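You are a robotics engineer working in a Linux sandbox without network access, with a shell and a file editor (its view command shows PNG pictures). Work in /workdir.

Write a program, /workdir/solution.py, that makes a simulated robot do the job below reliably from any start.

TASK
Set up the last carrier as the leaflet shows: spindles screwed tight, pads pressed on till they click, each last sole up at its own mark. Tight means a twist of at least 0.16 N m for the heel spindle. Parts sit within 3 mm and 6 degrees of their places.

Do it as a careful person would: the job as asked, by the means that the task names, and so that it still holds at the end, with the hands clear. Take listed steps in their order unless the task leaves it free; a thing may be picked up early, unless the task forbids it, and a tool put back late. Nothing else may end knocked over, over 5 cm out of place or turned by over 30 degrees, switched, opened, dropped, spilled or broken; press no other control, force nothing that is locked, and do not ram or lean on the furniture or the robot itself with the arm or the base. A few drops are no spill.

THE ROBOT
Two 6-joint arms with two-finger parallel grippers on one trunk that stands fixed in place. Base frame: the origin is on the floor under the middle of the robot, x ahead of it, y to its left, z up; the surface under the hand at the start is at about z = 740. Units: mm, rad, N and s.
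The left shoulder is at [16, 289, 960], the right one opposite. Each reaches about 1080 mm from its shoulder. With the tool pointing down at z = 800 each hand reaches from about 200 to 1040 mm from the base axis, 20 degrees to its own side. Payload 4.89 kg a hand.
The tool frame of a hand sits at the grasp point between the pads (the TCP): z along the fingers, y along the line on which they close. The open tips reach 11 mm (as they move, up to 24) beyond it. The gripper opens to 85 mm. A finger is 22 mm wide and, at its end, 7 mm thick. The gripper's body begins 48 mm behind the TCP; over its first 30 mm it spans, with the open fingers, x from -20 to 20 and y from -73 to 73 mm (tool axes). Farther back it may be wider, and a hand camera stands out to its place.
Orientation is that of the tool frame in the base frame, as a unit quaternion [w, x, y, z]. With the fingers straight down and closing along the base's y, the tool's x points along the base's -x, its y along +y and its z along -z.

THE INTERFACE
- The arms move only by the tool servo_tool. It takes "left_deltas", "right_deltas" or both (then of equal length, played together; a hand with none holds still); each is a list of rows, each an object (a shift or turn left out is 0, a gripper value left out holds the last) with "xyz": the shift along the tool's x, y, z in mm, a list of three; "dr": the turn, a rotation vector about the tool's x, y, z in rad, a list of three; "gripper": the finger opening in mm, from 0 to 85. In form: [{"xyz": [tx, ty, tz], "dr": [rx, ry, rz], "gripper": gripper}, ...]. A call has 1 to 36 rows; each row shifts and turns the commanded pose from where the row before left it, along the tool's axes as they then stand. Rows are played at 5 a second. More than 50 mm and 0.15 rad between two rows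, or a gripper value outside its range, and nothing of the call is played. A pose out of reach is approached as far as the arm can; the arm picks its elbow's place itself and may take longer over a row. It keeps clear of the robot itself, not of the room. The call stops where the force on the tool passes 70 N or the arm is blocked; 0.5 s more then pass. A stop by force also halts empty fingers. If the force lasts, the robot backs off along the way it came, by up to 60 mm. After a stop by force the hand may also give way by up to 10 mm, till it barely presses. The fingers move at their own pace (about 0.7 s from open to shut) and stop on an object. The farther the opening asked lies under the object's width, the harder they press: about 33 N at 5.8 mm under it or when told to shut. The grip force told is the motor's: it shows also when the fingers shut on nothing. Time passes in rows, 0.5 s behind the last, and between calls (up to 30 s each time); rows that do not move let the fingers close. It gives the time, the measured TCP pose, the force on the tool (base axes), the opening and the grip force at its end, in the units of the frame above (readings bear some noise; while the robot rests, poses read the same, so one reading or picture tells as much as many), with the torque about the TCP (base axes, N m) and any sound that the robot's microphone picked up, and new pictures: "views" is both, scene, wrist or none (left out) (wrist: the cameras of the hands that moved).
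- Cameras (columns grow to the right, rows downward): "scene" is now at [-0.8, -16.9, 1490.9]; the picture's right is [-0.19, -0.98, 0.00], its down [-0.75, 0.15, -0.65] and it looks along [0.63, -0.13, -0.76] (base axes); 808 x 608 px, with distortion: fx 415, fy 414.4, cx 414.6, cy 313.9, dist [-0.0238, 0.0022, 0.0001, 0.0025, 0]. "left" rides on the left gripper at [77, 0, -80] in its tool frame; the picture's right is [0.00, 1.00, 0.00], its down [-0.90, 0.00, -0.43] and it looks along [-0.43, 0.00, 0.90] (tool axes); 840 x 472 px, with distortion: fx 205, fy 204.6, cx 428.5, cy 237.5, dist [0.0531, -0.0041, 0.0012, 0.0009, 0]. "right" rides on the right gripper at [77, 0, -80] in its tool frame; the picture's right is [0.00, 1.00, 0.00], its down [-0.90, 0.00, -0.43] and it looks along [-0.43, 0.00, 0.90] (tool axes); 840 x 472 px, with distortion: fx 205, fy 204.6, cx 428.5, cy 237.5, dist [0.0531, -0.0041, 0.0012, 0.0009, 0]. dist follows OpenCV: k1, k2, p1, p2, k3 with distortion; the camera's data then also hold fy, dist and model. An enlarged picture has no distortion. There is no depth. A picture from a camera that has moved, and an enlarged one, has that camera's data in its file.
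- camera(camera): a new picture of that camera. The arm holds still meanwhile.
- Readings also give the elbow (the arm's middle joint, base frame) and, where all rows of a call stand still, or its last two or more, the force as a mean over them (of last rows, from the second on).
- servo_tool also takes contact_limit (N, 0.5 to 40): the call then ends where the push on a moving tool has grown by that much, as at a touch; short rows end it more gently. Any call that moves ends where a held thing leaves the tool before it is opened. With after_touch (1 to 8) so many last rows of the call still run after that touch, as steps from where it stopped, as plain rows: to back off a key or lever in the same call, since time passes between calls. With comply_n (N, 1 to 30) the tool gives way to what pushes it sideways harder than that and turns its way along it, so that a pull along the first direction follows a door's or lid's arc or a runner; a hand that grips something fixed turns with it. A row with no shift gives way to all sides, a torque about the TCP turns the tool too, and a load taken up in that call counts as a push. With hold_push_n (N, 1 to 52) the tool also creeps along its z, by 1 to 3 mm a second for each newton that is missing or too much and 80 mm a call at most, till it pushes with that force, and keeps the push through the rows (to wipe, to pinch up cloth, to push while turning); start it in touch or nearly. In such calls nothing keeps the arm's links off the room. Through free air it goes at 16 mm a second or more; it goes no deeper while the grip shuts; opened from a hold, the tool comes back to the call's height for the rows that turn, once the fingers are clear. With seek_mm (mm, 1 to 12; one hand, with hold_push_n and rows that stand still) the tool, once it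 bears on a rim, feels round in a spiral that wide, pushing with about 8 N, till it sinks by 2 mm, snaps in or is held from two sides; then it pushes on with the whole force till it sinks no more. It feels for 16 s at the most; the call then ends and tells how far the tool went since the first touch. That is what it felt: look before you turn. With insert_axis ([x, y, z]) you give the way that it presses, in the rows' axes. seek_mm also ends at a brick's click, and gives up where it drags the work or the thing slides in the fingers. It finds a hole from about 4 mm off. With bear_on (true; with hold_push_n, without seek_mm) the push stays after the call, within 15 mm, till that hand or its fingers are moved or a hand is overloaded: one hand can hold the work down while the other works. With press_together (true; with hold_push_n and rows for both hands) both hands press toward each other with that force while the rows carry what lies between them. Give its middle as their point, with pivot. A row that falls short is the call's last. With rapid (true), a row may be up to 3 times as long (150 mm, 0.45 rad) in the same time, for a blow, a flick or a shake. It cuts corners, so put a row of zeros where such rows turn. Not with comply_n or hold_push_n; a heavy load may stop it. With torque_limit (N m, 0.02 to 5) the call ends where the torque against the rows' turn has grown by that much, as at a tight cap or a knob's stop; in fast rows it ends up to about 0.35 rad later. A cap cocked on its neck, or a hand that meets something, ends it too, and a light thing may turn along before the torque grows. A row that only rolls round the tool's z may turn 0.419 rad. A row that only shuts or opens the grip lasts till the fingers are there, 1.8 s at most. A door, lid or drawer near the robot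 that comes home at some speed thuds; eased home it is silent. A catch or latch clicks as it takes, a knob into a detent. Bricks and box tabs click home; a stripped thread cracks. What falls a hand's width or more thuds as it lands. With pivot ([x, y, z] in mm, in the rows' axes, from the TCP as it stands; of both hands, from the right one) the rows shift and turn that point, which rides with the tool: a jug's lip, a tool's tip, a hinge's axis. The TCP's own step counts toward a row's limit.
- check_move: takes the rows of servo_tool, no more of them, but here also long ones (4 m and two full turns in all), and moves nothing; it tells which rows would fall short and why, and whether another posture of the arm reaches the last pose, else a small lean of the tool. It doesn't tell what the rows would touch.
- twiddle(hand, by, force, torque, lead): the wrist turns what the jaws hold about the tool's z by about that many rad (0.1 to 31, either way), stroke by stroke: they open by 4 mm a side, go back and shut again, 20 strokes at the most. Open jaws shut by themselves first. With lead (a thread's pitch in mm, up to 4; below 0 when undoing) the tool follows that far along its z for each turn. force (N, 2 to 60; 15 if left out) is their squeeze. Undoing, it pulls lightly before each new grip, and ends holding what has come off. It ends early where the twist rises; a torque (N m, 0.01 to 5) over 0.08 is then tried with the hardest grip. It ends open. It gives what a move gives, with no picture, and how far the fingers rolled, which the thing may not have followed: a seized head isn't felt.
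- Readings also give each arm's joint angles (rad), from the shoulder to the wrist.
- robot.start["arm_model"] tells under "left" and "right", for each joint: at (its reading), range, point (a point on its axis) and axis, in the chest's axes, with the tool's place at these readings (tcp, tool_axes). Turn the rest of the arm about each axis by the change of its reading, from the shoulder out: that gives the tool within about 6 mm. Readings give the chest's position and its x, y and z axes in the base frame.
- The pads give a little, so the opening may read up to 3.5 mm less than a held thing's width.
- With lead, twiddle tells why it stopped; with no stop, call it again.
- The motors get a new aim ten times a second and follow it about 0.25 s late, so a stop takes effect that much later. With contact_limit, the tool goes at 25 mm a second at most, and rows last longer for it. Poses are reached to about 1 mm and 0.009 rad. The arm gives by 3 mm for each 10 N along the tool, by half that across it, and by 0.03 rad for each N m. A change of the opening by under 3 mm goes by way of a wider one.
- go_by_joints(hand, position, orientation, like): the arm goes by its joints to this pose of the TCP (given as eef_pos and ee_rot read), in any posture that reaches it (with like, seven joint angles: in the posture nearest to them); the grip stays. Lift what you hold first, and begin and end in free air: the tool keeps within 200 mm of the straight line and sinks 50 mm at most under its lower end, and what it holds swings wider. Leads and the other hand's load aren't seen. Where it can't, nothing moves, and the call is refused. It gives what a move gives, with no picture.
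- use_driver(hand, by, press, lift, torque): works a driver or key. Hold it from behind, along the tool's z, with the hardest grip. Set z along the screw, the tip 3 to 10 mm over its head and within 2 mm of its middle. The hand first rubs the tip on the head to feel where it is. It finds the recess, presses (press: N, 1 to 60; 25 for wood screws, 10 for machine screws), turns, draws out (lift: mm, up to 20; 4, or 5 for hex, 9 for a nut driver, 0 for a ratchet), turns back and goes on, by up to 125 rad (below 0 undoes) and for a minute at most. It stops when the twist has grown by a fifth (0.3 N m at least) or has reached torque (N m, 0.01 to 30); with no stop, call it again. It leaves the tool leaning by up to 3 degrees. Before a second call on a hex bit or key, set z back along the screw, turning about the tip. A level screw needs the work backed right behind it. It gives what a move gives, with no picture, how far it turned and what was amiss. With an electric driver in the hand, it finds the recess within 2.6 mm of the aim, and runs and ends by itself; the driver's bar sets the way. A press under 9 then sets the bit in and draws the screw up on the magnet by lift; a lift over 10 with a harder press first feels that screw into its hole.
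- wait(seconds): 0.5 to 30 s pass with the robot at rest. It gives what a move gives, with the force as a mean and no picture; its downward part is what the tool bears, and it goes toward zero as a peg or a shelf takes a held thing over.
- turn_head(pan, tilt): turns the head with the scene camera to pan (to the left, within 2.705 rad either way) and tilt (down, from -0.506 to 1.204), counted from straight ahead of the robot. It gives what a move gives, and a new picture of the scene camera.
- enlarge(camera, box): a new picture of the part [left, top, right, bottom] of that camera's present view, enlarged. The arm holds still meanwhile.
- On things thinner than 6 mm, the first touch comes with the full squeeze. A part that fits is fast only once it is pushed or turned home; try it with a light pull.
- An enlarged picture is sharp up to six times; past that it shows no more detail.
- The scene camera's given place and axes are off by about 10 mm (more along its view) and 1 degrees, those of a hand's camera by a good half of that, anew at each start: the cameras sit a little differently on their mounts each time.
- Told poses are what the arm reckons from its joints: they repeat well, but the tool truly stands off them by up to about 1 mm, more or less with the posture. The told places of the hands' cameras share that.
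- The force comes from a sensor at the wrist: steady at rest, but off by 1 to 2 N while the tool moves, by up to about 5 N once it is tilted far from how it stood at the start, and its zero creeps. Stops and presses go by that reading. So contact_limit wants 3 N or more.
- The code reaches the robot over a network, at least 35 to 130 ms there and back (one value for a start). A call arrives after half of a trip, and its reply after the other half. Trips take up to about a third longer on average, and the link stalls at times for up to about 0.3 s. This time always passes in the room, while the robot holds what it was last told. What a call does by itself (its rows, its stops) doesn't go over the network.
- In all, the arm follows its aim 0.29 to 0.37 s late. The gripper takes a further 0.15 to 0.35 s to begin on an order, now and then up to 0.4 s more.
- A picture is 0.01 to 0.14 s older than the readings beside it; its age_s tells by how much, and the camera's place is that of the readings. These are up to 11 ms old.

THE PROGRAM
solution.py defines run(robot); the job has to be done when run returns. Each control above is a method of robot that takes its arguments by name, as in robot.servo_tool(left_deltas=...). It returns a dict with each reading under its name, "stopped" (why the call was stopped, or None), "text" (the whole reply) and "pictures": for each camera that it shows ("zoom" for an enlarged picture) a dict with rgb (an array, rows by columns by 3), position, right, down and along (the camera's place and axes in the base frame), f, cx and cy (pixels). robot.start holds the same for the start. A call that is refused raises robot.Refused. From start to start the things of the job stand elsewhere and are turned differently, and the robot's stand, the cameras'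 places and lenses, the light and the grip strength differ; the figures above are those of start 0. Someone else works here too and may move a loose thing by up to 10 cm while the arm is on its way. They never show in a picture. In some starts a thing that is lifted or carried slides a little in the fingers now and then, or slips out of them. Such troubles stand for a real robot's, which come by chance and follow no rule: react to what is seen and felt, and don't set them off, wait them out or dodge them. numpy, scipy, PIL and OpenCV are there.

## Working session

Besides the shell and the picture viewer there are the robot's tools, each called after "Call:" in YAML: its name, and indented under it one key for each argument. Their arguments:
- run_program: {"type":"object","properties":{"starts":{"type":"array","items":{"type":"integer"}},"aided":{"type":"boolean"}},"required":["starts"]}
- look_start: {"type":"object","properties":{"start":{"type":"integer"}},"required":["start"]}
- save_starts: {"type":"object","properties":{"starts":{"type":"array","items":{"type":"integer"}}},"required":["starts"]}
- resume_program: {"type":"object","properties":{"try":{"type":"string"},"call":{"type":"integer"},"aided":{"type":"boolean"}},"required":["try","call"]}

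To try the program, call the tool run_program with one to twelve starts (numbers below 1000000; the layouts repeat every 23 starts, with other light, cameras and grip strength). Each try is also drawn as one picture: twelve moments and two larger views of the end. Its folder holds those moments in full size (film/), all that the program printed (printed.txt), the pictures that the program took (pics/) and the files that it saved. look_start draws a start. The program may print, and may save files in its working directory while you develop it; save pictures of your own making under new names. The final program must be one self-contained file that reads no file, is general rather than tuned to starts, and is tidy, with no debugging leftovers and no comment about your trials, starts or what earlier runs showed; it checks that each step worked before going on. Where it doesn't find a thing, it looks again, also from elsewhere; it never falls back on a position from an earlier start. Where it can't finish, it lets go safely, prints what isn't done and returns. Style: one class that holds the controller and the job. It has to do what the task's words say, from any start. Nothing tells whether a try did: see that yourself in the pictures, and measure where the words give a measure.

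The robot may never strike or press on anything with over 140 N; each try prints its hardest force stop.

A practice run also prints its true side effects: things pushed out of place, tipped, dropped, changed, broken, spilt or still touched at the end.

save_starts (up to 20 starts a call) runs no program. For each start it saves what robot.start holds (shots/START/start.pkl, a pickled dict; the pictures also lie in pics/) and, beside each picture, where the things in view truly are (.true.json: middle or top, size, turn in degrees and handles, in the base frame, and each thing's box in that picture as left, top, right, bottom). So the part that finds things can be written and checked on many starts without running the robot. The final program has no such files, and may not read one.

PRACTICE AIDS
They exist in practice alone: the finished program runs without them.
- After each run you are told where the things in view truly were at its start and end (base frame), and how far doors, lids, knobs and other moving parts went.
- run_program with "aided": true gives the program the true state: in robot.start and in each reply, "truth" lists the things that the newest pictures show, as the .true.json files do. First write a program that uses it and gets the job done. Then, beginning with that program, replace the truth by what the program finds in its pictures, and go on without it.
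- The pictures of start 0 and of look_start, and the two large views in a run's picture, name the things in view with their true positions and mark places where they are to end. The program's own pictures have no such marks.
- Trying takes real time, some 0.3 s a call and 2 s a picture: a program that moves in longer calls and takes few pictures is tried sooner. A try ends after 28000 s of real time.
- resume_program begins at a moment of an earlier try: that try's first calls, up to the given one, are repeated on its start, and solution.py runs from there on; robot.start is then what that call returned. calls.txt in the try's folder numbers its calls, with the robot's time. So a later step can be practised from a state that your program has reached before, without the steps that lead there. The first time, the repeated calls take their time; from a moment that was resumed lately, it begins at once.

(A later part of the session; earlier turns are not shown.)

```bash
cd /workdir && wc -l src/* && cat src/p5_parts*
```

```text
   328 src/p0_head.py
   302 src/p1_motion.py
   159 src/p2_vision.py
   119 src/p3_fit.py
   244 src/p4_survey.py
   608 src/p5_parts.py
   346 src/p6_lasts.py
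    97 src/p7_job.py
     3 src/p9_end.py
  2206 total

    # ---------------------------------------------------------------- picking and setting small parts

    def crowding(self, hand, poses, opening, points, least=1.5):
        """A cost for little room around the hand at these poses; infinite where it or the arm would touch."""
        room = self.clearance(poses, hand_boxes(opening), points)
        if room < least or self.arm_room(hand, poses[:1], points) < least - 1.5:
            return np.inf
        return 0.04 * max(0, 9 - room) + max(0, 1.5 - room)

    def holds(self, hand, part):
        """The ways to grip a small part where it is, as (cost, tool pose), the best first."""
        height, ahead = part.pinch
        pinch, axis = apply(part.pose, height * UP), part.pose[:3, 0 if part.kind == 'tag' else 2]
        points, options = self.obstacles(part), []
        plays = (0, -14, 14) if part.kind == 'post' and fallen(part) else (0,)
        for lean, yaw, play in itertools.product(LEANS, heading(axis) + AROUND, plays):
            T = downward(pinch + play * axis, yaw, lean) @ pose(p=-ahead * UP)
            askew = abs(T[:3, 1] @ axis)
            if askew > 0.14:
                continue
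            floor = min(self.headroom(T, hand_boxes(width)) for width in (part.width, part.opening))
            corner = np.array([11 * np.clip(lean / 0.4, -1, 1), 0, finger_reach(part.width) - ahead])
            share = max(0, 2.5 - floor) / -(T[2, :3] @ corner)
            T = T @ pose(p=-share * corner)
            cost = abs(lean) + abs(play) / 30 + 2 * askew + self.strain(hand, T, shifted(T, (part.stub[1] + 25) * UP))
            if share < 0.75 and cost < np.inf:
                cost += self.crowding(hand, [shifted(T, rise * UP) for rise in (0, 20, 40, 60)], part.opening, points)
                options.append((cost, T))
        return sorted((option for option in options if option[0] < np.inf), key=lambda option: option[0])

    def setting(self, hand, part, in_hand, seat):
        """The best (cost, pose of the part) for setting a part that is held like this on its seat.

        A grip that is only planned has to leave more reach and room to spare than one that is made.
        """
        points, best = self.obstacles(part), (np.inf, None)
        lift, margin, least = (8, 0., -1.5) if self.load[hand] is part else (20, 0.04, 1.5)
        opening = SOLE_OPENING if part.kind == 'last' else part.opening
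        for spin in [0.] if part.kind in ('tag', 'last') else AROUND:
            goal = seat @ pose(rot(spin * UP))
            T = goal @ inv(in_hand)
            if tilt(T) > 1.1 or self.headroom(T, hand_boxes(part.width)) < 0.5:
                continue
            cost = tilt(T) + self.strain(hand, T, shifted(T, (part.depth + lift) * UP), margin=margin)
            if cost < best[0]:
                cost += self.crowding(hand, [shifted(T, rise * UP) for rise in (0, 20, 40)], opening, points, least)
            if cost < best[0] and part.kind == 'spindle':
                cost += 0.3 * max(0, 5.4 - self.stroke(hand, shifted(T, part.depth * UP), seat, points))
            if cost < best[0]:
                best = cost, goal
        return best

    def plan(self, part, seat):
        """The (cost, hand, tool pose) of the best grip with which the part gets to its seat."""
        best = (np.inf, None, None)
        for hand in HANDS:
            tried = set()
            for cost, T in self.holds(hand, part):
                cost, in_hand = cost + 0.2 * self.parked(hand), inv(T) @ part.pose
                angle = round(20 * np.arctan2(in_hand[0, 2], -in_hand[2, 2]))
                if angle not in tried and cost < best[0]:
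                    tried.add(angle)
                    best = cheapest([best, (cost + self.setting(hand, part, in_hand, seat)[0], hand, T)])
        return best

    def plan_turn(self, part, seat):
        """A way to lay a fallen or overturned part on its side so that it can be brought to its seat."""
        points, options = self.obstacles(part), []
        spots = grid((-390, -165), (390, 75), 30).reshape(-1, 3)
        spots = spots[np.abs(outside(apply(inv(self.plate), spots), -PLATE_HALF, PLATE_HALF)) > 40]
        room = KDTree(points[points[:, 2] > 1, :2]).query(spots[:, :2])[0].clip(0, 90)
        spots = spots[np.argsort(np.linalg.norm(spots, axis=1) / 20 - room)[:5]]
        spots[:, 2] = self.floor(spots) + part.width / 2
        for hand in HANDS:
            grips = [(cost, T, inv(T) @ part.pose) for cost, T in self.holds(hand, part)]
            for cost, T, in_hand in [grip for grip in grips if abs(grip[2][0, 2]) > 0.6][:2]:
                lean = -np.arctan(in_hand[2, 2] / in_hand[0, 2])
                for spot, yaw in itertools.product(spots, AROUND[::2]):
                    B = downward(spot, yaw, lean) @ pose(p=-apply(in_hand, part.pinch[0] * UP))
                    if self.headroom(B, hand_boxes(part.width)) > 1:
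                        options.append((cost + self.strain(hand, B, shifted(B, 50 * UP)), hand, T, B, B @ in_hand))
        for cost, hand, T, B, place in sorted(options, key=lambda option: option[0]):
            if (cost < np.inf and self.crowding(hand, [B, shifted(B, 30 * UP)], part.opening, points) < np.inf
                    and self.plan(moved(part, place), seat)[0] < np.inf):
                return Record(part=part, giver=hand, grip=T, place=B)
        return None

    def hover(self, hand, T, rise, grip=None):
        """Takes the hand over the pose T, with the other arm out of the way."""
        self.park(OTHER[hand])
        over = self.raised(hand, T, T[2, 3] + rise)
        if over is None:
            raise RuntimeError(f'the {hand} arm cannot get over its goal')
        self.travel(hand, over, grip)

    def carry(self, hand, T):
        """Takes a last over the pose T, so high that it passes over the rest even if it swings in the fingers."""
        if np.linalg.norm((self.tcp(hand) - T)[:2, 3]) > 60:
            self.hover(hand, self.tcp(hand), CARRY_HEIGHT - self.tcp(hand)[2, 3])
            self.hover(hand, T, CARRY_HEIGHT - T[2, 3])

    def view_of(self, hand, part):
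        return self.look(hand, apply(part.pose, part.middle), 2.2 * np.ptp(part.rings, axis=(0, 1)).max() + 80)

    def approach(self, hand, part, T):
        """Looks at a part from over the grip T and gives the grip as corrected; None if the part lies otherwise."""
        before, views = part.pose, []
        rise = max(75 if part.kind == 'last' else 60, 120 - T[2, 3])
        for aside in (70, 0) if fallen(part) or part.kind == 'tag' else (0,):
            self.hover(hand, shifted(T, aside * T[:3, 1]), rise, part.opening)
            views.append(self.view_of(hand, part))
        if self.settle(part, views) < (0.55 if part.kind == 'last' else 0.45) or not self.has_colour(part, views[-1]):
            part.pose = before
            self.search(part)
            return None
        shift = apply(part.pose, part.middle) - apply(before, part.middle)
        if np.linalg.norm(shift) > 10 or part.pose[:3, 2] @ before[:3, 2] < 0.98:
            return None
        T = shifted(T, shift) if part.kind == 'pad' or fallen(part) else part.pose @ inv(before) @ T
        self.move(hand, shifted(T, 55 * UP), shifted(T, 48 * UP), step=15)
        return T

    def pick(self, hand, part, T):
        """Grips a part with the tool at about T and lifts it; tells whether it did."""
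        T = self.approach(hand, part, T)
        if T is None:
            return False
        if self.feel(hand, T, 7):
            self.rise(hand, 60)
            self.search(part)
            return False
        self.move(hand, T)
        part.in_hand = inv(self.tcp(hand)) @ part.pose
        if self.take(hand, part):
            return True
        self.fingers(hand, part.opening)
        self.rise(hand, 60)
        return False

    def take(self, hand, part):
        """Shuts the fingers on the part and lifts it out; tells whether it came along."""
        if not self.gripping(part, self.fingers(hand, max(0, part.width - 12))):
            return False
        part.source = part.pose
        self.load[hand] = part
        if part.kind != 'last':
            middle = apply(part.in_hand, part.pinch[0] * UP)
            axis = part.in_hand[:3, 1 if part.kind == 'tag' else 2]
            square = np.cross(axis, EY) * np.sign(axis[1]) if part.kind == 'tag' else axis[1] * np.cross(EY, axis)
            part.in_hand = pose(rot(square), middle * [1, 0, 1]) @ pose(p=-middle) @ part.in_hand
        self.rise(hand, 50 if part.kind == 'last' else part.stub[1] + 25, step=8)
        return True

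    @staticmethod
    def gripping(part, opening):
        low, high = (47, 74) if part.kind == 'last' else (max(part.width - 4, 2), part.width + 3)
        return low < opening < high

    def sight_load(self, hand, views, slack, slides=((0, 0),), reach=4., way=None):
        """The best (quality, pose in the tool) of the held part, fitted from these slides (along the way, turn)."""
        part, tool = self.load[hand], self.tcp(hand)
        forward = unit(np.cross(tool[:3, 1], UP if way is None else -way))
        axes = pose(np.array([forward, tool[:3, 1], np.cross(forward, tool[:3, 1])]).T, apply(tool, 12 * UP))
        fits = []
        for drop, turn in slides:
            part.pose = axes @ twist([0, 0, -drop, 0, turn, 0]) @ inv(axes) @ tool @ part.in_hand
            fits.append((self.fit(part, views, slack, reach, axes), inv(tool) @ part.pose))
        return max(fits, key=lambda fit: fit[0])

    def require_hold(self, hand):
        if not self.gripping(self.load[hand], self.opening(hand)):
            raise RuntimeError(f'the {self.load[hand].kind} slipped out of the fingers')

    def note_slide(self, hand, drop):
        part, tool = self.load[hand], self.tcp(hand)
        part.in_hand = inv(tool) @ shifted(tool @ part.in_hand, -drop * UP)

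    def check_hold(self, hand, view):
        """Makes sure that the hand still holds its part, and allows for a slide; tells whether it slid."""
        part, slack = self.load[hand], [0.3, 1, 2, 0.002, 0.01, 0.002]
        self.require_hold(hand)
        if part.kind in ('tag', 'last'):
            return part.kind == 'last' and self.check_last(hand, view)
        quality, _ = self.sight_load(hand, [view], slack, reach=3.)
        if quality > 0.8:
            return False
        better, in_hand = self.sight_load(hand, [view], slack, [(drop, 0) for drop in range(0, 46, 4)])
        if max(quality, better) < 0.35 and part.kind != 'pad':
            raise RuntimeError(f'the {part.kind} is not seen in the hand')
        drop = (self.tcp(hand) @ (part.in_hand - in_hand))[2, 3]
        if better < max(0.55, quality + 0.12) or drop < 4:
            return False
        self.note_slide(hand, drop)
        return True

    def relocate(self, target, view):
        """Fits a hole or a part on the plate to the view; once the plate has been checked, it may stay unseen."""
        expected = target.pose
        if self.fit(target, [view], UPRIGHT, 4) < (0.7 if target.kind == 'hole' else 0.4):
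            target.pose = expected
            if not self.plate_checked:
                raise RuntimeError(f'the {target.kind} is not seen in its place')

    def line_up(self, hand, target, seat):
        """Brings the held part just over its seat on the target; gives the tool's pose with the part seated."""
        part = self.load[hand]
        for _ in range(4):
            cost, goal = self.setting(hand, part, part.in_hand, target.pose @ seat)
            if cost == np.inf:
                raise RuntimeError(f'the {part.kind} {AWKWARD}')
            T = goal @ inv(part.in_hand)
            if part.kind == 'last':
                self.carry(hand, T)
            back = -50 * np.clip(0.4 + T[2, 0], 0, 1) * level(heading(T[:3, 0])) * (part.kind != 'last')
            hovers = [shifted(T, (part.depth + rise) * UP + share * back)
                      for rise in (40, 20) for share in (1, 0.5, 0)]
            self.travel(hand, max(hovers, key=lambda hover: self.reachable(hand, hover)))
            view = self.look(hand, (goal[:3, 3] + 2 * apply(self.tcp(hand), 5 * UP)) / 3,
                             500 if part.kind == 'last' else 250)
            if self.check_hold(hand, view):
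                continue
            expected = target.pose
            if target.kind in ('hole', 'post'):
                self.relocate(target, view)
            T = shifted(T, (target.pose - expected)[:3, 3])
            self.move(hand, shifted(T, (self.tcp(hand) - T)[2, 3] * UP), step=20)
            if not self.feel(hand, shifted(T, (part.depth + 7) * UP), 6):
                return T
            self.note_slide(hand, (self.tcp(hand) - T)[2, 3] - part.depth - 1)
            self.rise(hand, 30)
        raise RuntimeError(f'the {part.kind} does not stay put in the fingers')

    @staticmethod
    def likeliest(T, misses):
        """The pose near T at which an opening most likely is, given the places where it was missed."""
        spots = grid((-6, -6), (6, 6), 0.25).reshape(-1, 3)
        odds = np.exp(-np.linalg.norm(spots, axis=1) / 1.3)
        for miss in misses:
            odds *= 1 - 0.95 * np.exp(-(np.linalg.norm((T[:3, 3] + spots - miss)[:, :2], axis=1) / 1.1) ** 3)
        return shifted(T, spots[odds.argmax()])

    def insert(self, hand, T, enough):
        """Lowers the held part till it is in by enough mm, trying spot after spot where it stands on the rim."""
        part, misses, self.sounds = self.load[hand], [], ''

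        def entered():
            return part.depth - (self.tcp(hand) - T)[2, 3]

        while len(misses) < 30:
            spot = self.likeliest(T, misses)
            over = shifted(spot, (part.depth - entered() + 4 if misses else part.depth + 4) * UP)
            self.move(hand, shifted(self.tcp(hand), (over - self.tcp(hand))[2, 3] * UP), over, step=4)
            self.feel(hand, shifted(spot, -3 * UP), part.push, step=part.push / 4)
            if 3 < entered() < enough:
                self.press(hand, T, part.push + 6)
            self.require_hold(hand)
            if entered() > enough or self.clicked():
                return
            misses.append(self.tcp(hand)[:3, 3])
        raise RuntimeError(f'the {part.kind} does not go in')

    def plug_in(self, hand, T):
        """Sets the held part's stub into its hole.

        Where it stands on the rim it is wiped over the hole, lightly and only along the line on
        which the fingers close, as a push across that line would tip it between them.
        """
        part, along = self.load[hand], level(heading(T[:3, 1]))

        def entered():
            return part.depth - (self.tcp(hand) - T)[2, 3]

        for lane, half in [(0, 0)] + [(lane, 5) for lane in (0, 1.3, -1.3, 2.6, -2.6, 0.6, -0.6, 3.9, -3.9)]:
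< truncated lines 286-333 >
...= apply(here, corner) + (tipped - here)[2, 3] * UP
        self.feel(hand, turned(here, -end * 0.16 * across, edge), 6, step=1, turn=0.02)
        for force in (6, 10):
            self.press(hand, T, force)
            if (self.tcp(hand) - T)[2, 3] < 2.5:
                return
        raise RuntimeError('the tag does not go in')

    def press(self, hand, T, force):
        """Pushes straight down, to a little under the height of T at the most."""
        self.feel(hand, shifted(self.tcp(hand), ((T - self.tcp(hand))[2, 3] - force / 3 - 2) * UP), force, step=2)

    def let_go(self, hand, T, placed=True):
        """Opens the fingers on a part that is now at T, and gives the part."""
        part, self.load[hand] = self.load[hand], None
        vars(part).update(pose=T, seat=T, placed=placed, hand=hand, grip=self.tcp(hand))
        self.fingers(hand, SOLE_OPENING if placed and part.kind == 'last' else part.opening)
        return part

    def lay_down(self, hand, place):
        """Lays what the hand holds on the bench and lets go of it."""
        T, large = place @ inv(self.load[hand].in_hand), self.load[hand].kind == 'last'
        if large:
            self.carry(hand, T)
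        self.hover(hand, T, 130 if large else 50)
        self.require_hold(hand)
        if not self.feel(hand, shifted(T, 35 * UP), 5):
            self.feel(hand, shifted(T, -12 * UP), 5, step=3)
        if large and (self.tcp(hand) - T)[2, 3] > 20:
            self.swing_back(hand, T)
        self.let_go(hand, place, placed=False)
        if large and abs(T[2, 1]) > 0.6:
            self.move(hand, self.tcp(hand) @ pose(p=-65 * UP), step=6)
        self.rise(hand, 60)

    def swing_back(self, hand, T):
        """Lowers a last that has swung down in the fingers to the tool pose T, rolling it over its low end."""
        last, points = self.load[hand], self.obstacles()
        lever = inv(last.in_hand)[0, 3] - BALANCE
        ahead = level(heading(lever * (T @ last.in_hand)[:3, 0]))

        def arc():
            height = max(0, (self.tcp(hand) - T)[2, 3])
            radius = max(75 + abs(lever), height + 5)
            return [(radius * (np.cos(angle) - 1) - 27 * angle) * ahead + radius * np.sin(angle) * UP
                    for angle in np.linspace(np.arcsin(height / radius), 0, 10)]

        starts = [shifted(T, arc()[0] * [share, share, 1]) for share in (1, 0.7, 0.4)]
        for start in [start for start in starts if self.lifting(hand, start, points) < np.inf][:1]:
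            self.rise(hand, 8)
            self.move(hand, shifted(start, 8 * UP), step=8)
            self.feel(hand, shifted(start, -30 * UP), 6, step=3)
        for _ in range(5):
            way = [shifted(self.tcp(hand), spot - arc()[0]) for spot in arc()]
            self.servo(hand, self.rows(way, 5, 1), contact_limit=12)
            if arc()[0][2] < 20:
                break
            self.move(hand, shifted(self.tcp(hand), 5 * ahead))

    def seen_at(self, part, T, view):
        """Whether the view shows a part that was set near T; its pose then is the one seen."""
        last = part.kind == 'last'
        anchor = apply(T, part.thimble if last else np.zeros(3))
        slack = [2, 2, 3, 0.03, 0.02, 0.15] if last else [2, 2, 0.05, 0.001, 0.001, 0.01]
        fits = []
        for rise, pitch in ((0, 0), (12, 0.08), (25, 0.13)) if last else ((0, 0),):
            part.pose = shifted(turned(T, -pitch * self.plate[:3, 0], anchor), rise * UP)
            quality = self.fit(part, [view], slack, 12 if last else 3, pose(p=anchor + rise * UP))
            if np.linalg.norm((apply(part.pose @ inv(T), anchor) - anchor)[:2]) < (8 if last else 3):
                fits.append((quality, part.pose))
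            if fits and fits[-1][0] > 0.85:
                break
        quality, seen = max(fits, key=lambda fit: fit[0], default=(0, T))
        found = quality > (0.55 if last else 0.45)
        part.pose = seen if found else T
        return found

    def confirm(self, part):
        """Backs away from a part that was set, and looks whether it sits on its seat."""
        hand = part.hand
        self.rise(hand, max(0, part.grip[2, 3] + 65 - self.tcp(hand)[2, 3]))
        if not self.seen_at(part, part.seat, self.view_of(hand, part)):
            raise RuntimeError(f'the {part.kind} is not seen on its seat')

    def reach_for(self, parts, seat):
        """Picks up the handiest of the parts, or lays one so that it can be; tells whether there was a way to."""
        cost, hand, T, part = cheapest((*self.plan(part, seat), part) for part in parts)
        if cost < np.inf:
            self.pick(hand, part, T)
            return True
        way = next(filter(None, (self.plan_turn(part, seat) for part in parts)), None)
        if way and self.pick(way.giver, way.part, way.grip):
            self.lay_down(way.giver, way.place @ way.part.in_hand)
        return way is not None

    def fetch(self, kind, seat):
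        """Gets a free part of that kind into a hand that can set it on the seat, a stray one first."""
        for _ in range(8):
            for hand, part in self.load.items():
                if part is not None:
                    return hand, part
            free = [part for part in self.resting() if part.kind == kind and not part.placed]
            strays = [part for part in free if part.source is not None or fallen(part)]
            if not (self.reach_for(strays, seat) or self.reach_for(free, seat)):
                break
        raise RuntimeError(f'no {kind} can be brought there')

    # ---------------------------------------------------------------- spindles

    def stroke(self, hand, T, seat, points):
        """How far the tool can go clockwise round the seat's axis from T."""
        boxes = hand_boxes(KINDS['spindle'].opening)
        for angle in np.arange(0, 6.1, 0.15):
            ahead = turned(T, -(angle + 0.15) * UP, seat[:3, 3])
            if not self.reachable(hand, ahead, margin=0.04) or self.clearance([ahead], boxes, points) < 3:
                return angle
        return angle

    def turning_rows(self, hand, seat, angle, feed):
        """Rows that take the tool clockwise round the seat's axis and down by feed mm a turn."""
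        T = self.tcp(hand)
        upright = T[2, 2] < -0.9995
        count = int(np.ceil(abs(angle) / (0.41 if upright else 0.14)))
        step = angle / count
        if upright:
            return [{'dr': [0, 0, step], 'xyz': [0, 0, feed * step / 2 / np.pi]}] * count
        screw = pose(rot(-step * UP), -feed * step / 2 / np.pi * UP)
        return self.rows((T, seat @ screw @ inv(seat) @ T), 50, 0.15) * count

    def engage(self, hand, T):
        """Starts the held spindle's thread, which shows in that it then resists a light pull."""
        part = self.load[hand]
        points, misses = self.obstacles(), []
        while len(misses) < 12:
            spot = self.likeliest(T, misses)
            self.move(hand, shifted(spot, (part.depth + 4) * UP), step=4)
            free = self.force(hand)[2]
            if not self.feel(hand, shifted(spot, 4 * UP), 4, step=1.5):
                raise RuntimeError('the spindle does not meet the plate')
            seat = pose(p=apply(self.tcp(hand) @ part.in_hand, [0, 0, 0]) * [1, 1, 0])
            angle = self.stroke(hand, self.tcp(hand), seat, points)
            press = {'xyz': (-1.2 * UP @ self.tcp(hand)[:3, :3]).tolist()}
            self.servo(hand, [press] + self.turning_rows(hand, seat, angle, 0.8 * PITCH))
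            low = self.tcp(hand)
            self.servo(hand, [{'xyz': (1.2 * UP @ low[:3, :3]).tolist()}] * 3)
            if self.force(hand)[2] < free - 3:
                self.servo(hand, [{'xyz': (-2.4 * UP @ low[:3, :3]).tolist()}, STILL])
                return
            misses += [spot[:3, 3]] * 2
            self.move(hand, shifted(low, 6 * UP))
            self.servo(hand, self.turning_rows(hand, seat, -angle, 0) + [STILL])
        raise RuntimeError('the thread does not catch')

    def screw_home(self, spindle):
        """Runs a started spindle down, stroke by stroke, and tightens it."""
        hand, seat, points, (height, ahead) = spindle.hand, spindle.seat, self.obstacles(spindle), spindle.pinch
        options = []
        for lean, yaw in itertools.product(LEANS[:7], AROUND):
            T = downward(seat[:3, 3] + (spindle.pose[2, 3] + height) * UP, yaw, lean) @ pose(p=-ahead * UP)
            if self.reachable(hand, T, shifted(T, 10 * UP), margin=0.04) and cheapest(options)[0] > -5.5:
                options.append((abs(lean) - self.stroke(hand, T, seat, points), T))
        cost, start = cheapest(options)[:2]
        if cost > -1:
            raise RuntimeError('no room to turn the spindle')
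        angle = self.stroke(hand, start, seat, points)
        if max(tilt(start), tilt(self.tcp(hand))) > 0.03:
            self.rise(hand, 25)
            self.travel(hand, shifted(start, 10 * UP))
        else:
            self.wind_back(hand, seat, start)
        self.move(hand, start, step=5)
        for _ in range(int(55 / angle) + 1):
            if not self.gripping(spindle, self.fingers(hand, spindle.width - 3.5) - 1.5):
                raise RuntimeError('the spindle is not between the fingers')
            tight = self.servo(hand, self.turning_rows(hand, seat, angle, PITCH), torque_limit=0.1)['stopped']
            sunk = min(self.wound(hand, start) / (2 * np.pi) * PITCH, spindle.pose[2, 3] + 0.5)
            start, spindle.pose = shifted(start, -sunk * UP), shifted(spindle.pose, -sunk * UP)
            self.fingers(hand, spindle.width + 9)
            self.wind_back(hand, seat, start)
            self.move(hand, start, step=5)
            if spindle.pose[2, 3] < (5 if tight else 0) and self.tighten(hand, spindle, seat):
                return self.confirm(spindle)
        raise RuntimeError('the spindle does not get tight')

    def wound(self, hand, start):
        """How far the tool has gone round clockwise from the start."""
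        return (heading(start[:3, 1]) - heading(self.tcp(hand)[:3, 1]) + 0.08) % (2 * np.pi) - 0.08

    def wind_back(self, hand, seat, start):
        if self.wound(hand, start) > 0.05:
            self.servo(hand, self.turning_rows(hand, seat, -self.wound(hand, start), 0))

    def tighten(self, hand, part, seat):
        """Twists with the hardest grip, step by step; tells whether the twist came up."""
        zero = np.mean([self.servo(hand, [STILL])[hand + '_moment'][2] for _ in range(3)])
        start = self.tcp(hand)
        self.fingers(hand, part.width - 12)
        twists = [0.]
        while len(twists) < 22 and np.mean(twists[-2:]) < 0.27:
            rows = self.turning_rows(hand, seat, 0.02 if max(twists) > 0.1 else 0.04, PITCH)
            twists.append(self.servo(hand, rows + [STILL])[hand + '_moment'][2] - zero)
            if len(twists) > 8 and max(twists) < 0.1:
                break
        self.fingers(hand, part.width + 9)
        if np.mean(sorted(twists)[-3:]) > 0.21 or np.mean(twists[-2:]) >= 0.27:
            return True
        self.move(hand, start)
        return False

    def set_spindle(self, column):
        hole = new_part('hole', self.plate @ pose(p=[column, SPINDLE_ROW, 0]))
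        hand, spindle = self.fetch('spindle', hole.pose)
        self.engage(hand, self.line_up(hand, hole, np.eye(4)))
        held = self.tcp(hand) @ spindle.in_hand
        self.let_go(hand, pose(p=(hole.pose + held)[:3, 3] * [0.5, 0.5, 0]))
        spindle.pose = shifted(spindle.seat, (spindle.depth - 1) * UP)
        return spindle

    # ---------------------------------------------------------------- posts, pads and the tag

    def set_post(self, column):
        hole = new_part('hole', self.plate @ pose(p=[column, POST_ROW, 0]))
        hand, _ = self.fetch('post', hole.pose)
        return self.drop_in(hand, hole, np.eye(4))

    def placed_at(self, kind, x, y):
        for part in self.parts:
            if part.kind == kind and part.placed and np.linalg.norm((inv(self.plate) @ part.pose)[:2, 3] - [x, y]) < 20:
                return part
        raise RuntimeError(f'its {kind} is missing')

    def set_pad(self, column):
        post = self.placed_at('post', column, POST_ROW)
        shoulder = pose(p=post.profile[1][1] * UP)
        hand, _ = self.fetch('pad', post.pose @ shoulder)
        T = self.line_up(hand, post, shoulder)
        self.insert(hand, T, 3)
        if not self.clicked():
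            self.press(hand, T, 16)
        return self.let_go(hand, post.pose @ shoulder)

    def click_home(self, pad):
        """Presses on a pad that has not clicked yet."""
        top = apply(pad.seat, pad.profile[-1][1] * UP)
        if not self.clicked() and not self.press_on(pad.hand, top, (22, 35), lambda _: self.clicked()):
            raise RuntimeError('the pad did not click')
        self.confirm(pad)

    def clicked(self):
        return 'click' in self.sounds or 'snap' in self.sounds

    def press_on(self, hand, point, forces, done):
        """Presses on a point with the tips of the shut fingers, harder each time, till done(tips' height)."""
        T = self.tcp(hand)
        tips = apply(T, corners(hand_boxes(0)[[0, 4]]))
        lowest = tips[tips[:, 2] < tips[:, 2].min() + 1.5].mean(0)
        T = shifted(T, point - lowest)
        self.rise(hand, max(0, T[2, 3] + 40 - self.tcp(hand)[2, 3]))
        self.move(hand, shifted(T, (self.tcp(hand) - T)[2, 3] * UP), grip=0)
        for force in forces:
            self.feel(hand, shifted(T, -20 * UP), force, step=2)
            if done((self.tcp(hand) - T)[2, 3]):
                break
        else:
            force = None
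        self.rise(hand, 20)
        self.fingers(hand, 60)
        return force is not None

    def set_tag(self):
        slot = new_part('slot', self.plate @ pose(p=SLOT))
        hand, _ = self.fetch('tag', shifted(slot.pose, SLOT_TOP * UP))
        return self.drop_in(hand, slot, pose(p=SLOT_TOP * UP))

    def check_tag(self, tag):
        """Looks at the tag's face to see whether it stands upright on the bottom of the slot."""
        self.rise(tag.hand, max(0, tag.grip[2, 3] + 65 - self.tcp(tag.hand)[2, 3]))
        turn = heading(tag.seat[:3, 1]) + 0.4 * np.sin(2 * len(self.troubles))
        view = self.view_from_above(apply(tag.seat, tag.middle), 190, 200, turn, 130)
        twins = [moved(tag, tag.seat @ pose(rot(lean * EY), 15 * abs(lean) * UP)) for lean in (0, 0.3, -0.3)]
        cost, seen = cheapest((-self.fit(twin, [view], [2, 1, 2, 0.03, 0.1, 0.01], 4, tag.seat), twin.pose)
                              for twin in twins)
        if -cost < 0.55:
            raise RuntimeError('the tag is not seen in the slot')
        if abs(rotvec(inv(tag.seat) @ seen)[1]) > 0.08 or (seen - tag.seat)[2, 3] > 3:
            tag.pose, tag.placed = seen, False
            raise RuntimeError('the tag does not sit right')
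```

```bash
cd /workdir && cat src/p7_job* && cat build.sh
```

```text
    # ---------------------------------------------------------------- the job

    def put_back(self, into_rack=True):
        """Sets down what a hand holds where it was taken from; a last that is sole up, where there is room."""
        for hand, part in [(hand, part) for hand, part in self.load.items() if part]:
            if part.kind == 'last' and hand != part.way.giver:
                grips = [(0, hand, inv(part.in_hand))]
                ways = self.landings(part, grips, 10) or self.landings(part, grips, 0, (0.6, 0.3, 0))
                if not ways:
                    raise RuntimeError('there is no room to lay the last down')
                self.lay_down(hand, ways[0].place)
                part.lost = True
            elif into_rack and part.stub[1] and part.source[2, 2] > 0.99:
                self.drop_in(hand, Record(kind='rack', pose=part.source), np.eye(4)).placed = False
                self.rise(hand, 60)
            else:
                self.lay_down(hand, part.source)

    def free_hands(self):
        """Notes what has slipped out of the fingers, and draws the hands back from the work and each other."""
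        for hand in sorted(HANDS, key=lambda hand: self.load[hand] is not None):
            part, T = self.load[hand], self.tcp(hand)
            if part is not None and not self.gripping(part, self.fingers(hand, part.width - 12)):
                part.pose, part.lost, self.load[hand] = T @ part.in_hand, True, None
            if self.load[hand] is None and not self.parked(hand):
                self.fingers(hand, self.opening(hand) + 16)
            if T[2, 3] < 170 or self.load[hand] is None and self.load[OTHER[hand]] and not self.parked(hand):
                away = UP if T[2, 3] < 170 else -T[:3, 2]
                self.servo(hand, self.rows((T, shifted(T, 80 * away)), 5, 1), contact_limit=15)

    def take_stock(self, part):
        """Sorts things out after a trouble; tells whether the part, if one was set, is still in its place."""
        self.free_hands()
        if any(self.load.values()) and len(self.troubles) % 3 and AWKWARD not in self.troubles[-1]:
            return False
        self.put_back()
        self.follow_plate()
        if part is not None and part.placed:
            view = self.view_from_above(apply(part.pose, part.middle), 260, 400, len(self.troubles))
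            part.lost = not self.seen_at(part, part.pose, view)
        for stray in self.parts:
            if stray.lost:
                self.search(stray)
        if part is not None and part.placed:
            self.hover(part.hand, part.grip, 60, 60)
        return part is not None and part.placed

    def attempt(self, bring, finish):
        """Brings a part to its seat and finishes it there, taking stock and going on after a trouble."""
        self.troubles, self.plate_checked, part = [], False, None
        while True:
            try:
                if not (self.troubles and self.take_stock(part)):
                    part = bring()
                return finish(part)
            except self.mishaps as trouble:
                self.troubles.append(str(trouble))
                if len(self.troubles) == 10 or self.troubles[-5:].count(str(trouble)) == 5:
                    raise

    def steps(self):
        """The leaflet's steps as (name, bring, finish)."""
        rows = (('heel spindle', self.set_spindle, self.screw_home), ('toe post', self.set_post, self.confirm),
                ('toe pad', self.set_pad, self.click_home))
        return ([(f'{name} {number}', partial(bring, column), finish)
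                 for name, bring, finish in rows for number, column in enumerate(COLUMNS, 1)]
                + [('lot tag', self.set_tag, self.check_tag)]
                + [(f'last {number}', self.set_last, self.seat_last) for number in range(1, 5)]
                + [(f'check at mark {number}', partial(self.revisit, column), self.seat_last)
                   for number, column in enumerate(COLUMNS, 1)])

    def prepare(self):
        self.find_plate()
        self.survey(self.calibrate('left') + self.calibrate('right'))

    def withdraw(self):
        """Puts down what the hands still hold, and takes them away from the bench."""
        chores = [self.free_hands, self.put_back, partial(self.put_back, into_rack=False)]
        for chore in chores + [partial(self.park, hand) for hand in HANDS]:
            try:
                chore()
            except self.mishaps as trouble:
                print(f'While withdrawing: {trouble}.')

    def work(self):
        steps = self.steps()
        try:
            self.prepare()
            while steps:
                self.attempt(*steps[0][1:])
                steps.pop(0)
            print('The carrier is set up.')
        except self.mishaps as trouble:
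            print(f'Stopped because {trouble}. Not done: {", ".join(step[0] for step in steps)}.')
        self.withdraw()

#!/bin/bash
cd /workdir; cat src/p*.py > job.py
if [ -n "$1" ]; then cat job.py dev/wrap.py "$@" > solution.py; else cp job.py solution.py; fi
python3 -m py_compile solution.py && wc -l solution.py
```

```bash
cd /workdir && sed -n 275,340p src/p5_parts.py
```

```text
            start = shifted(T, lane * np.cross(UP, along) - half * along + (part.depth + 3) * UP)
            self.move(hand, shifted(self.tcp(hand), (start - self.tcp(hand))[2, 3] * UP), start, step=4)
            if self.feel(hand, shifted(start, -7 * UP), 4, step=1) and half:
                self.move(hand, shifted(self.tcp(hand), -1.5 * UP))
                self.feel(hand, shifted(self.tcp(hand), 2 * half * along), 6, step=0.7)
            if entered() > 0.45:
                self.press(hand, T, part.push)
            self.require_hold(hand)
            if entered() > part.depth - 4:
                return
        raise RuntimeError(f'the {part.kind} does not go in')

    def drop_in(self, hand, target, seat):
        """Sets the held part into the target's opening; a touch on the rim first tells how low it hangs."""
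        part = self.load[hand]
        T = self.line_up(hand, target, shifted(seat, part.rim * EY))
        if not self.feel(hand, shifted(T, (part.depth - 12) * UP), 4, step=1.5):
            raise RuntimeError(f'the {part.kind} does not meet the rim')
        lift = (self.tcp(hand) - T)[2, 3] - part.depth
        T = shifted(T, lift * UP - part.rim * target.pose[:3, 1])
        if part.kind == 'tag':
            self.slot_in(hand, T)
        else:
            self.plug_in(hand, T)
        return self.let_go(hand, target.pose @ seat)

    def slot_in(self, hand, T):
        """Sets the held tag in corner first, slides that corner to the slot's end and stands the tag up."""
        tag = self.load[hand]
        along, across = (T @ tag.in_hand)[:3, :2].T
        options = []
        for end in (1, -1):
            corner = apply(T @ tag.in_hand, [end * tag.section[0], 0, -tag.depth])
            tipped = shifted(turned(T, end * 0.16 * across, corner), tag.depth * UP - 3 * end * along)
            options.append((tilt(tipped) + self.strain(hand, tipped), end, tipped, apply(inv(T), corner)))
        _, end, tipped, corner = cheapest(options)
        for tries in range(25):
            spot = shifted(tipped, 0.7 * np.sqrt(tries) * np.sin(2.4 * tries) * across)
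            self.move(hand, shifted(self.tcp(hand), 2.5 * UP), shifted(spot, 2.5 * UP), step=4, turn=0.05)
            self.feel(hand, shifted(spot, -3.5 * UP), tag.push, step=1)
            self.require_hold(hand)
            if (tipped - self.tcp(hand))[2, 3] > 2:
                break
        else:
            raise RuntimeError('the tag does not find its slot')
        self.feel(hand, shifted(self.tcp(hand), 7 * end * along), 3.5, step=0.7)
        here = shifted(self.tcp(hand), 0.3 * end * along)
        edge = apply(here, corner) + (tipped - here)[2, 3] * UP
        self.feel(hand, turned(here, -end * 0.16 * across, edge), 6, step=1, turn=0.02)
        for force in (6, 10):
            self.press(hand, T, force)
            if (self.tcp(hand) - T)[2, 3] < 2.5:
                return
        raise RuntimeError('the tag does not go in')

    def press(self, hand, T, force):
        """Pushes straight down, to a little under the height of T at the most."""
        self.feel(hand, shifted(self.tcp(hand), ((T - self.tcp(hand))[2, 3] - force / 3 - 2) * UP), force, step=2)

    def let_go(self, hand, T, placed=True):
        """Opens the fingers on a part that is now at T, and gives the part."""
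        part, self.load[hand] = self.load[hand], None
        vars(part).update(pose=T, seat=T, placed=placed, hand=hand, grip=self.tcp(hand))
        self.fingers(hand, SOLE_OPENING if placed and part.kind == 'last' else part.opening)
        return part
```

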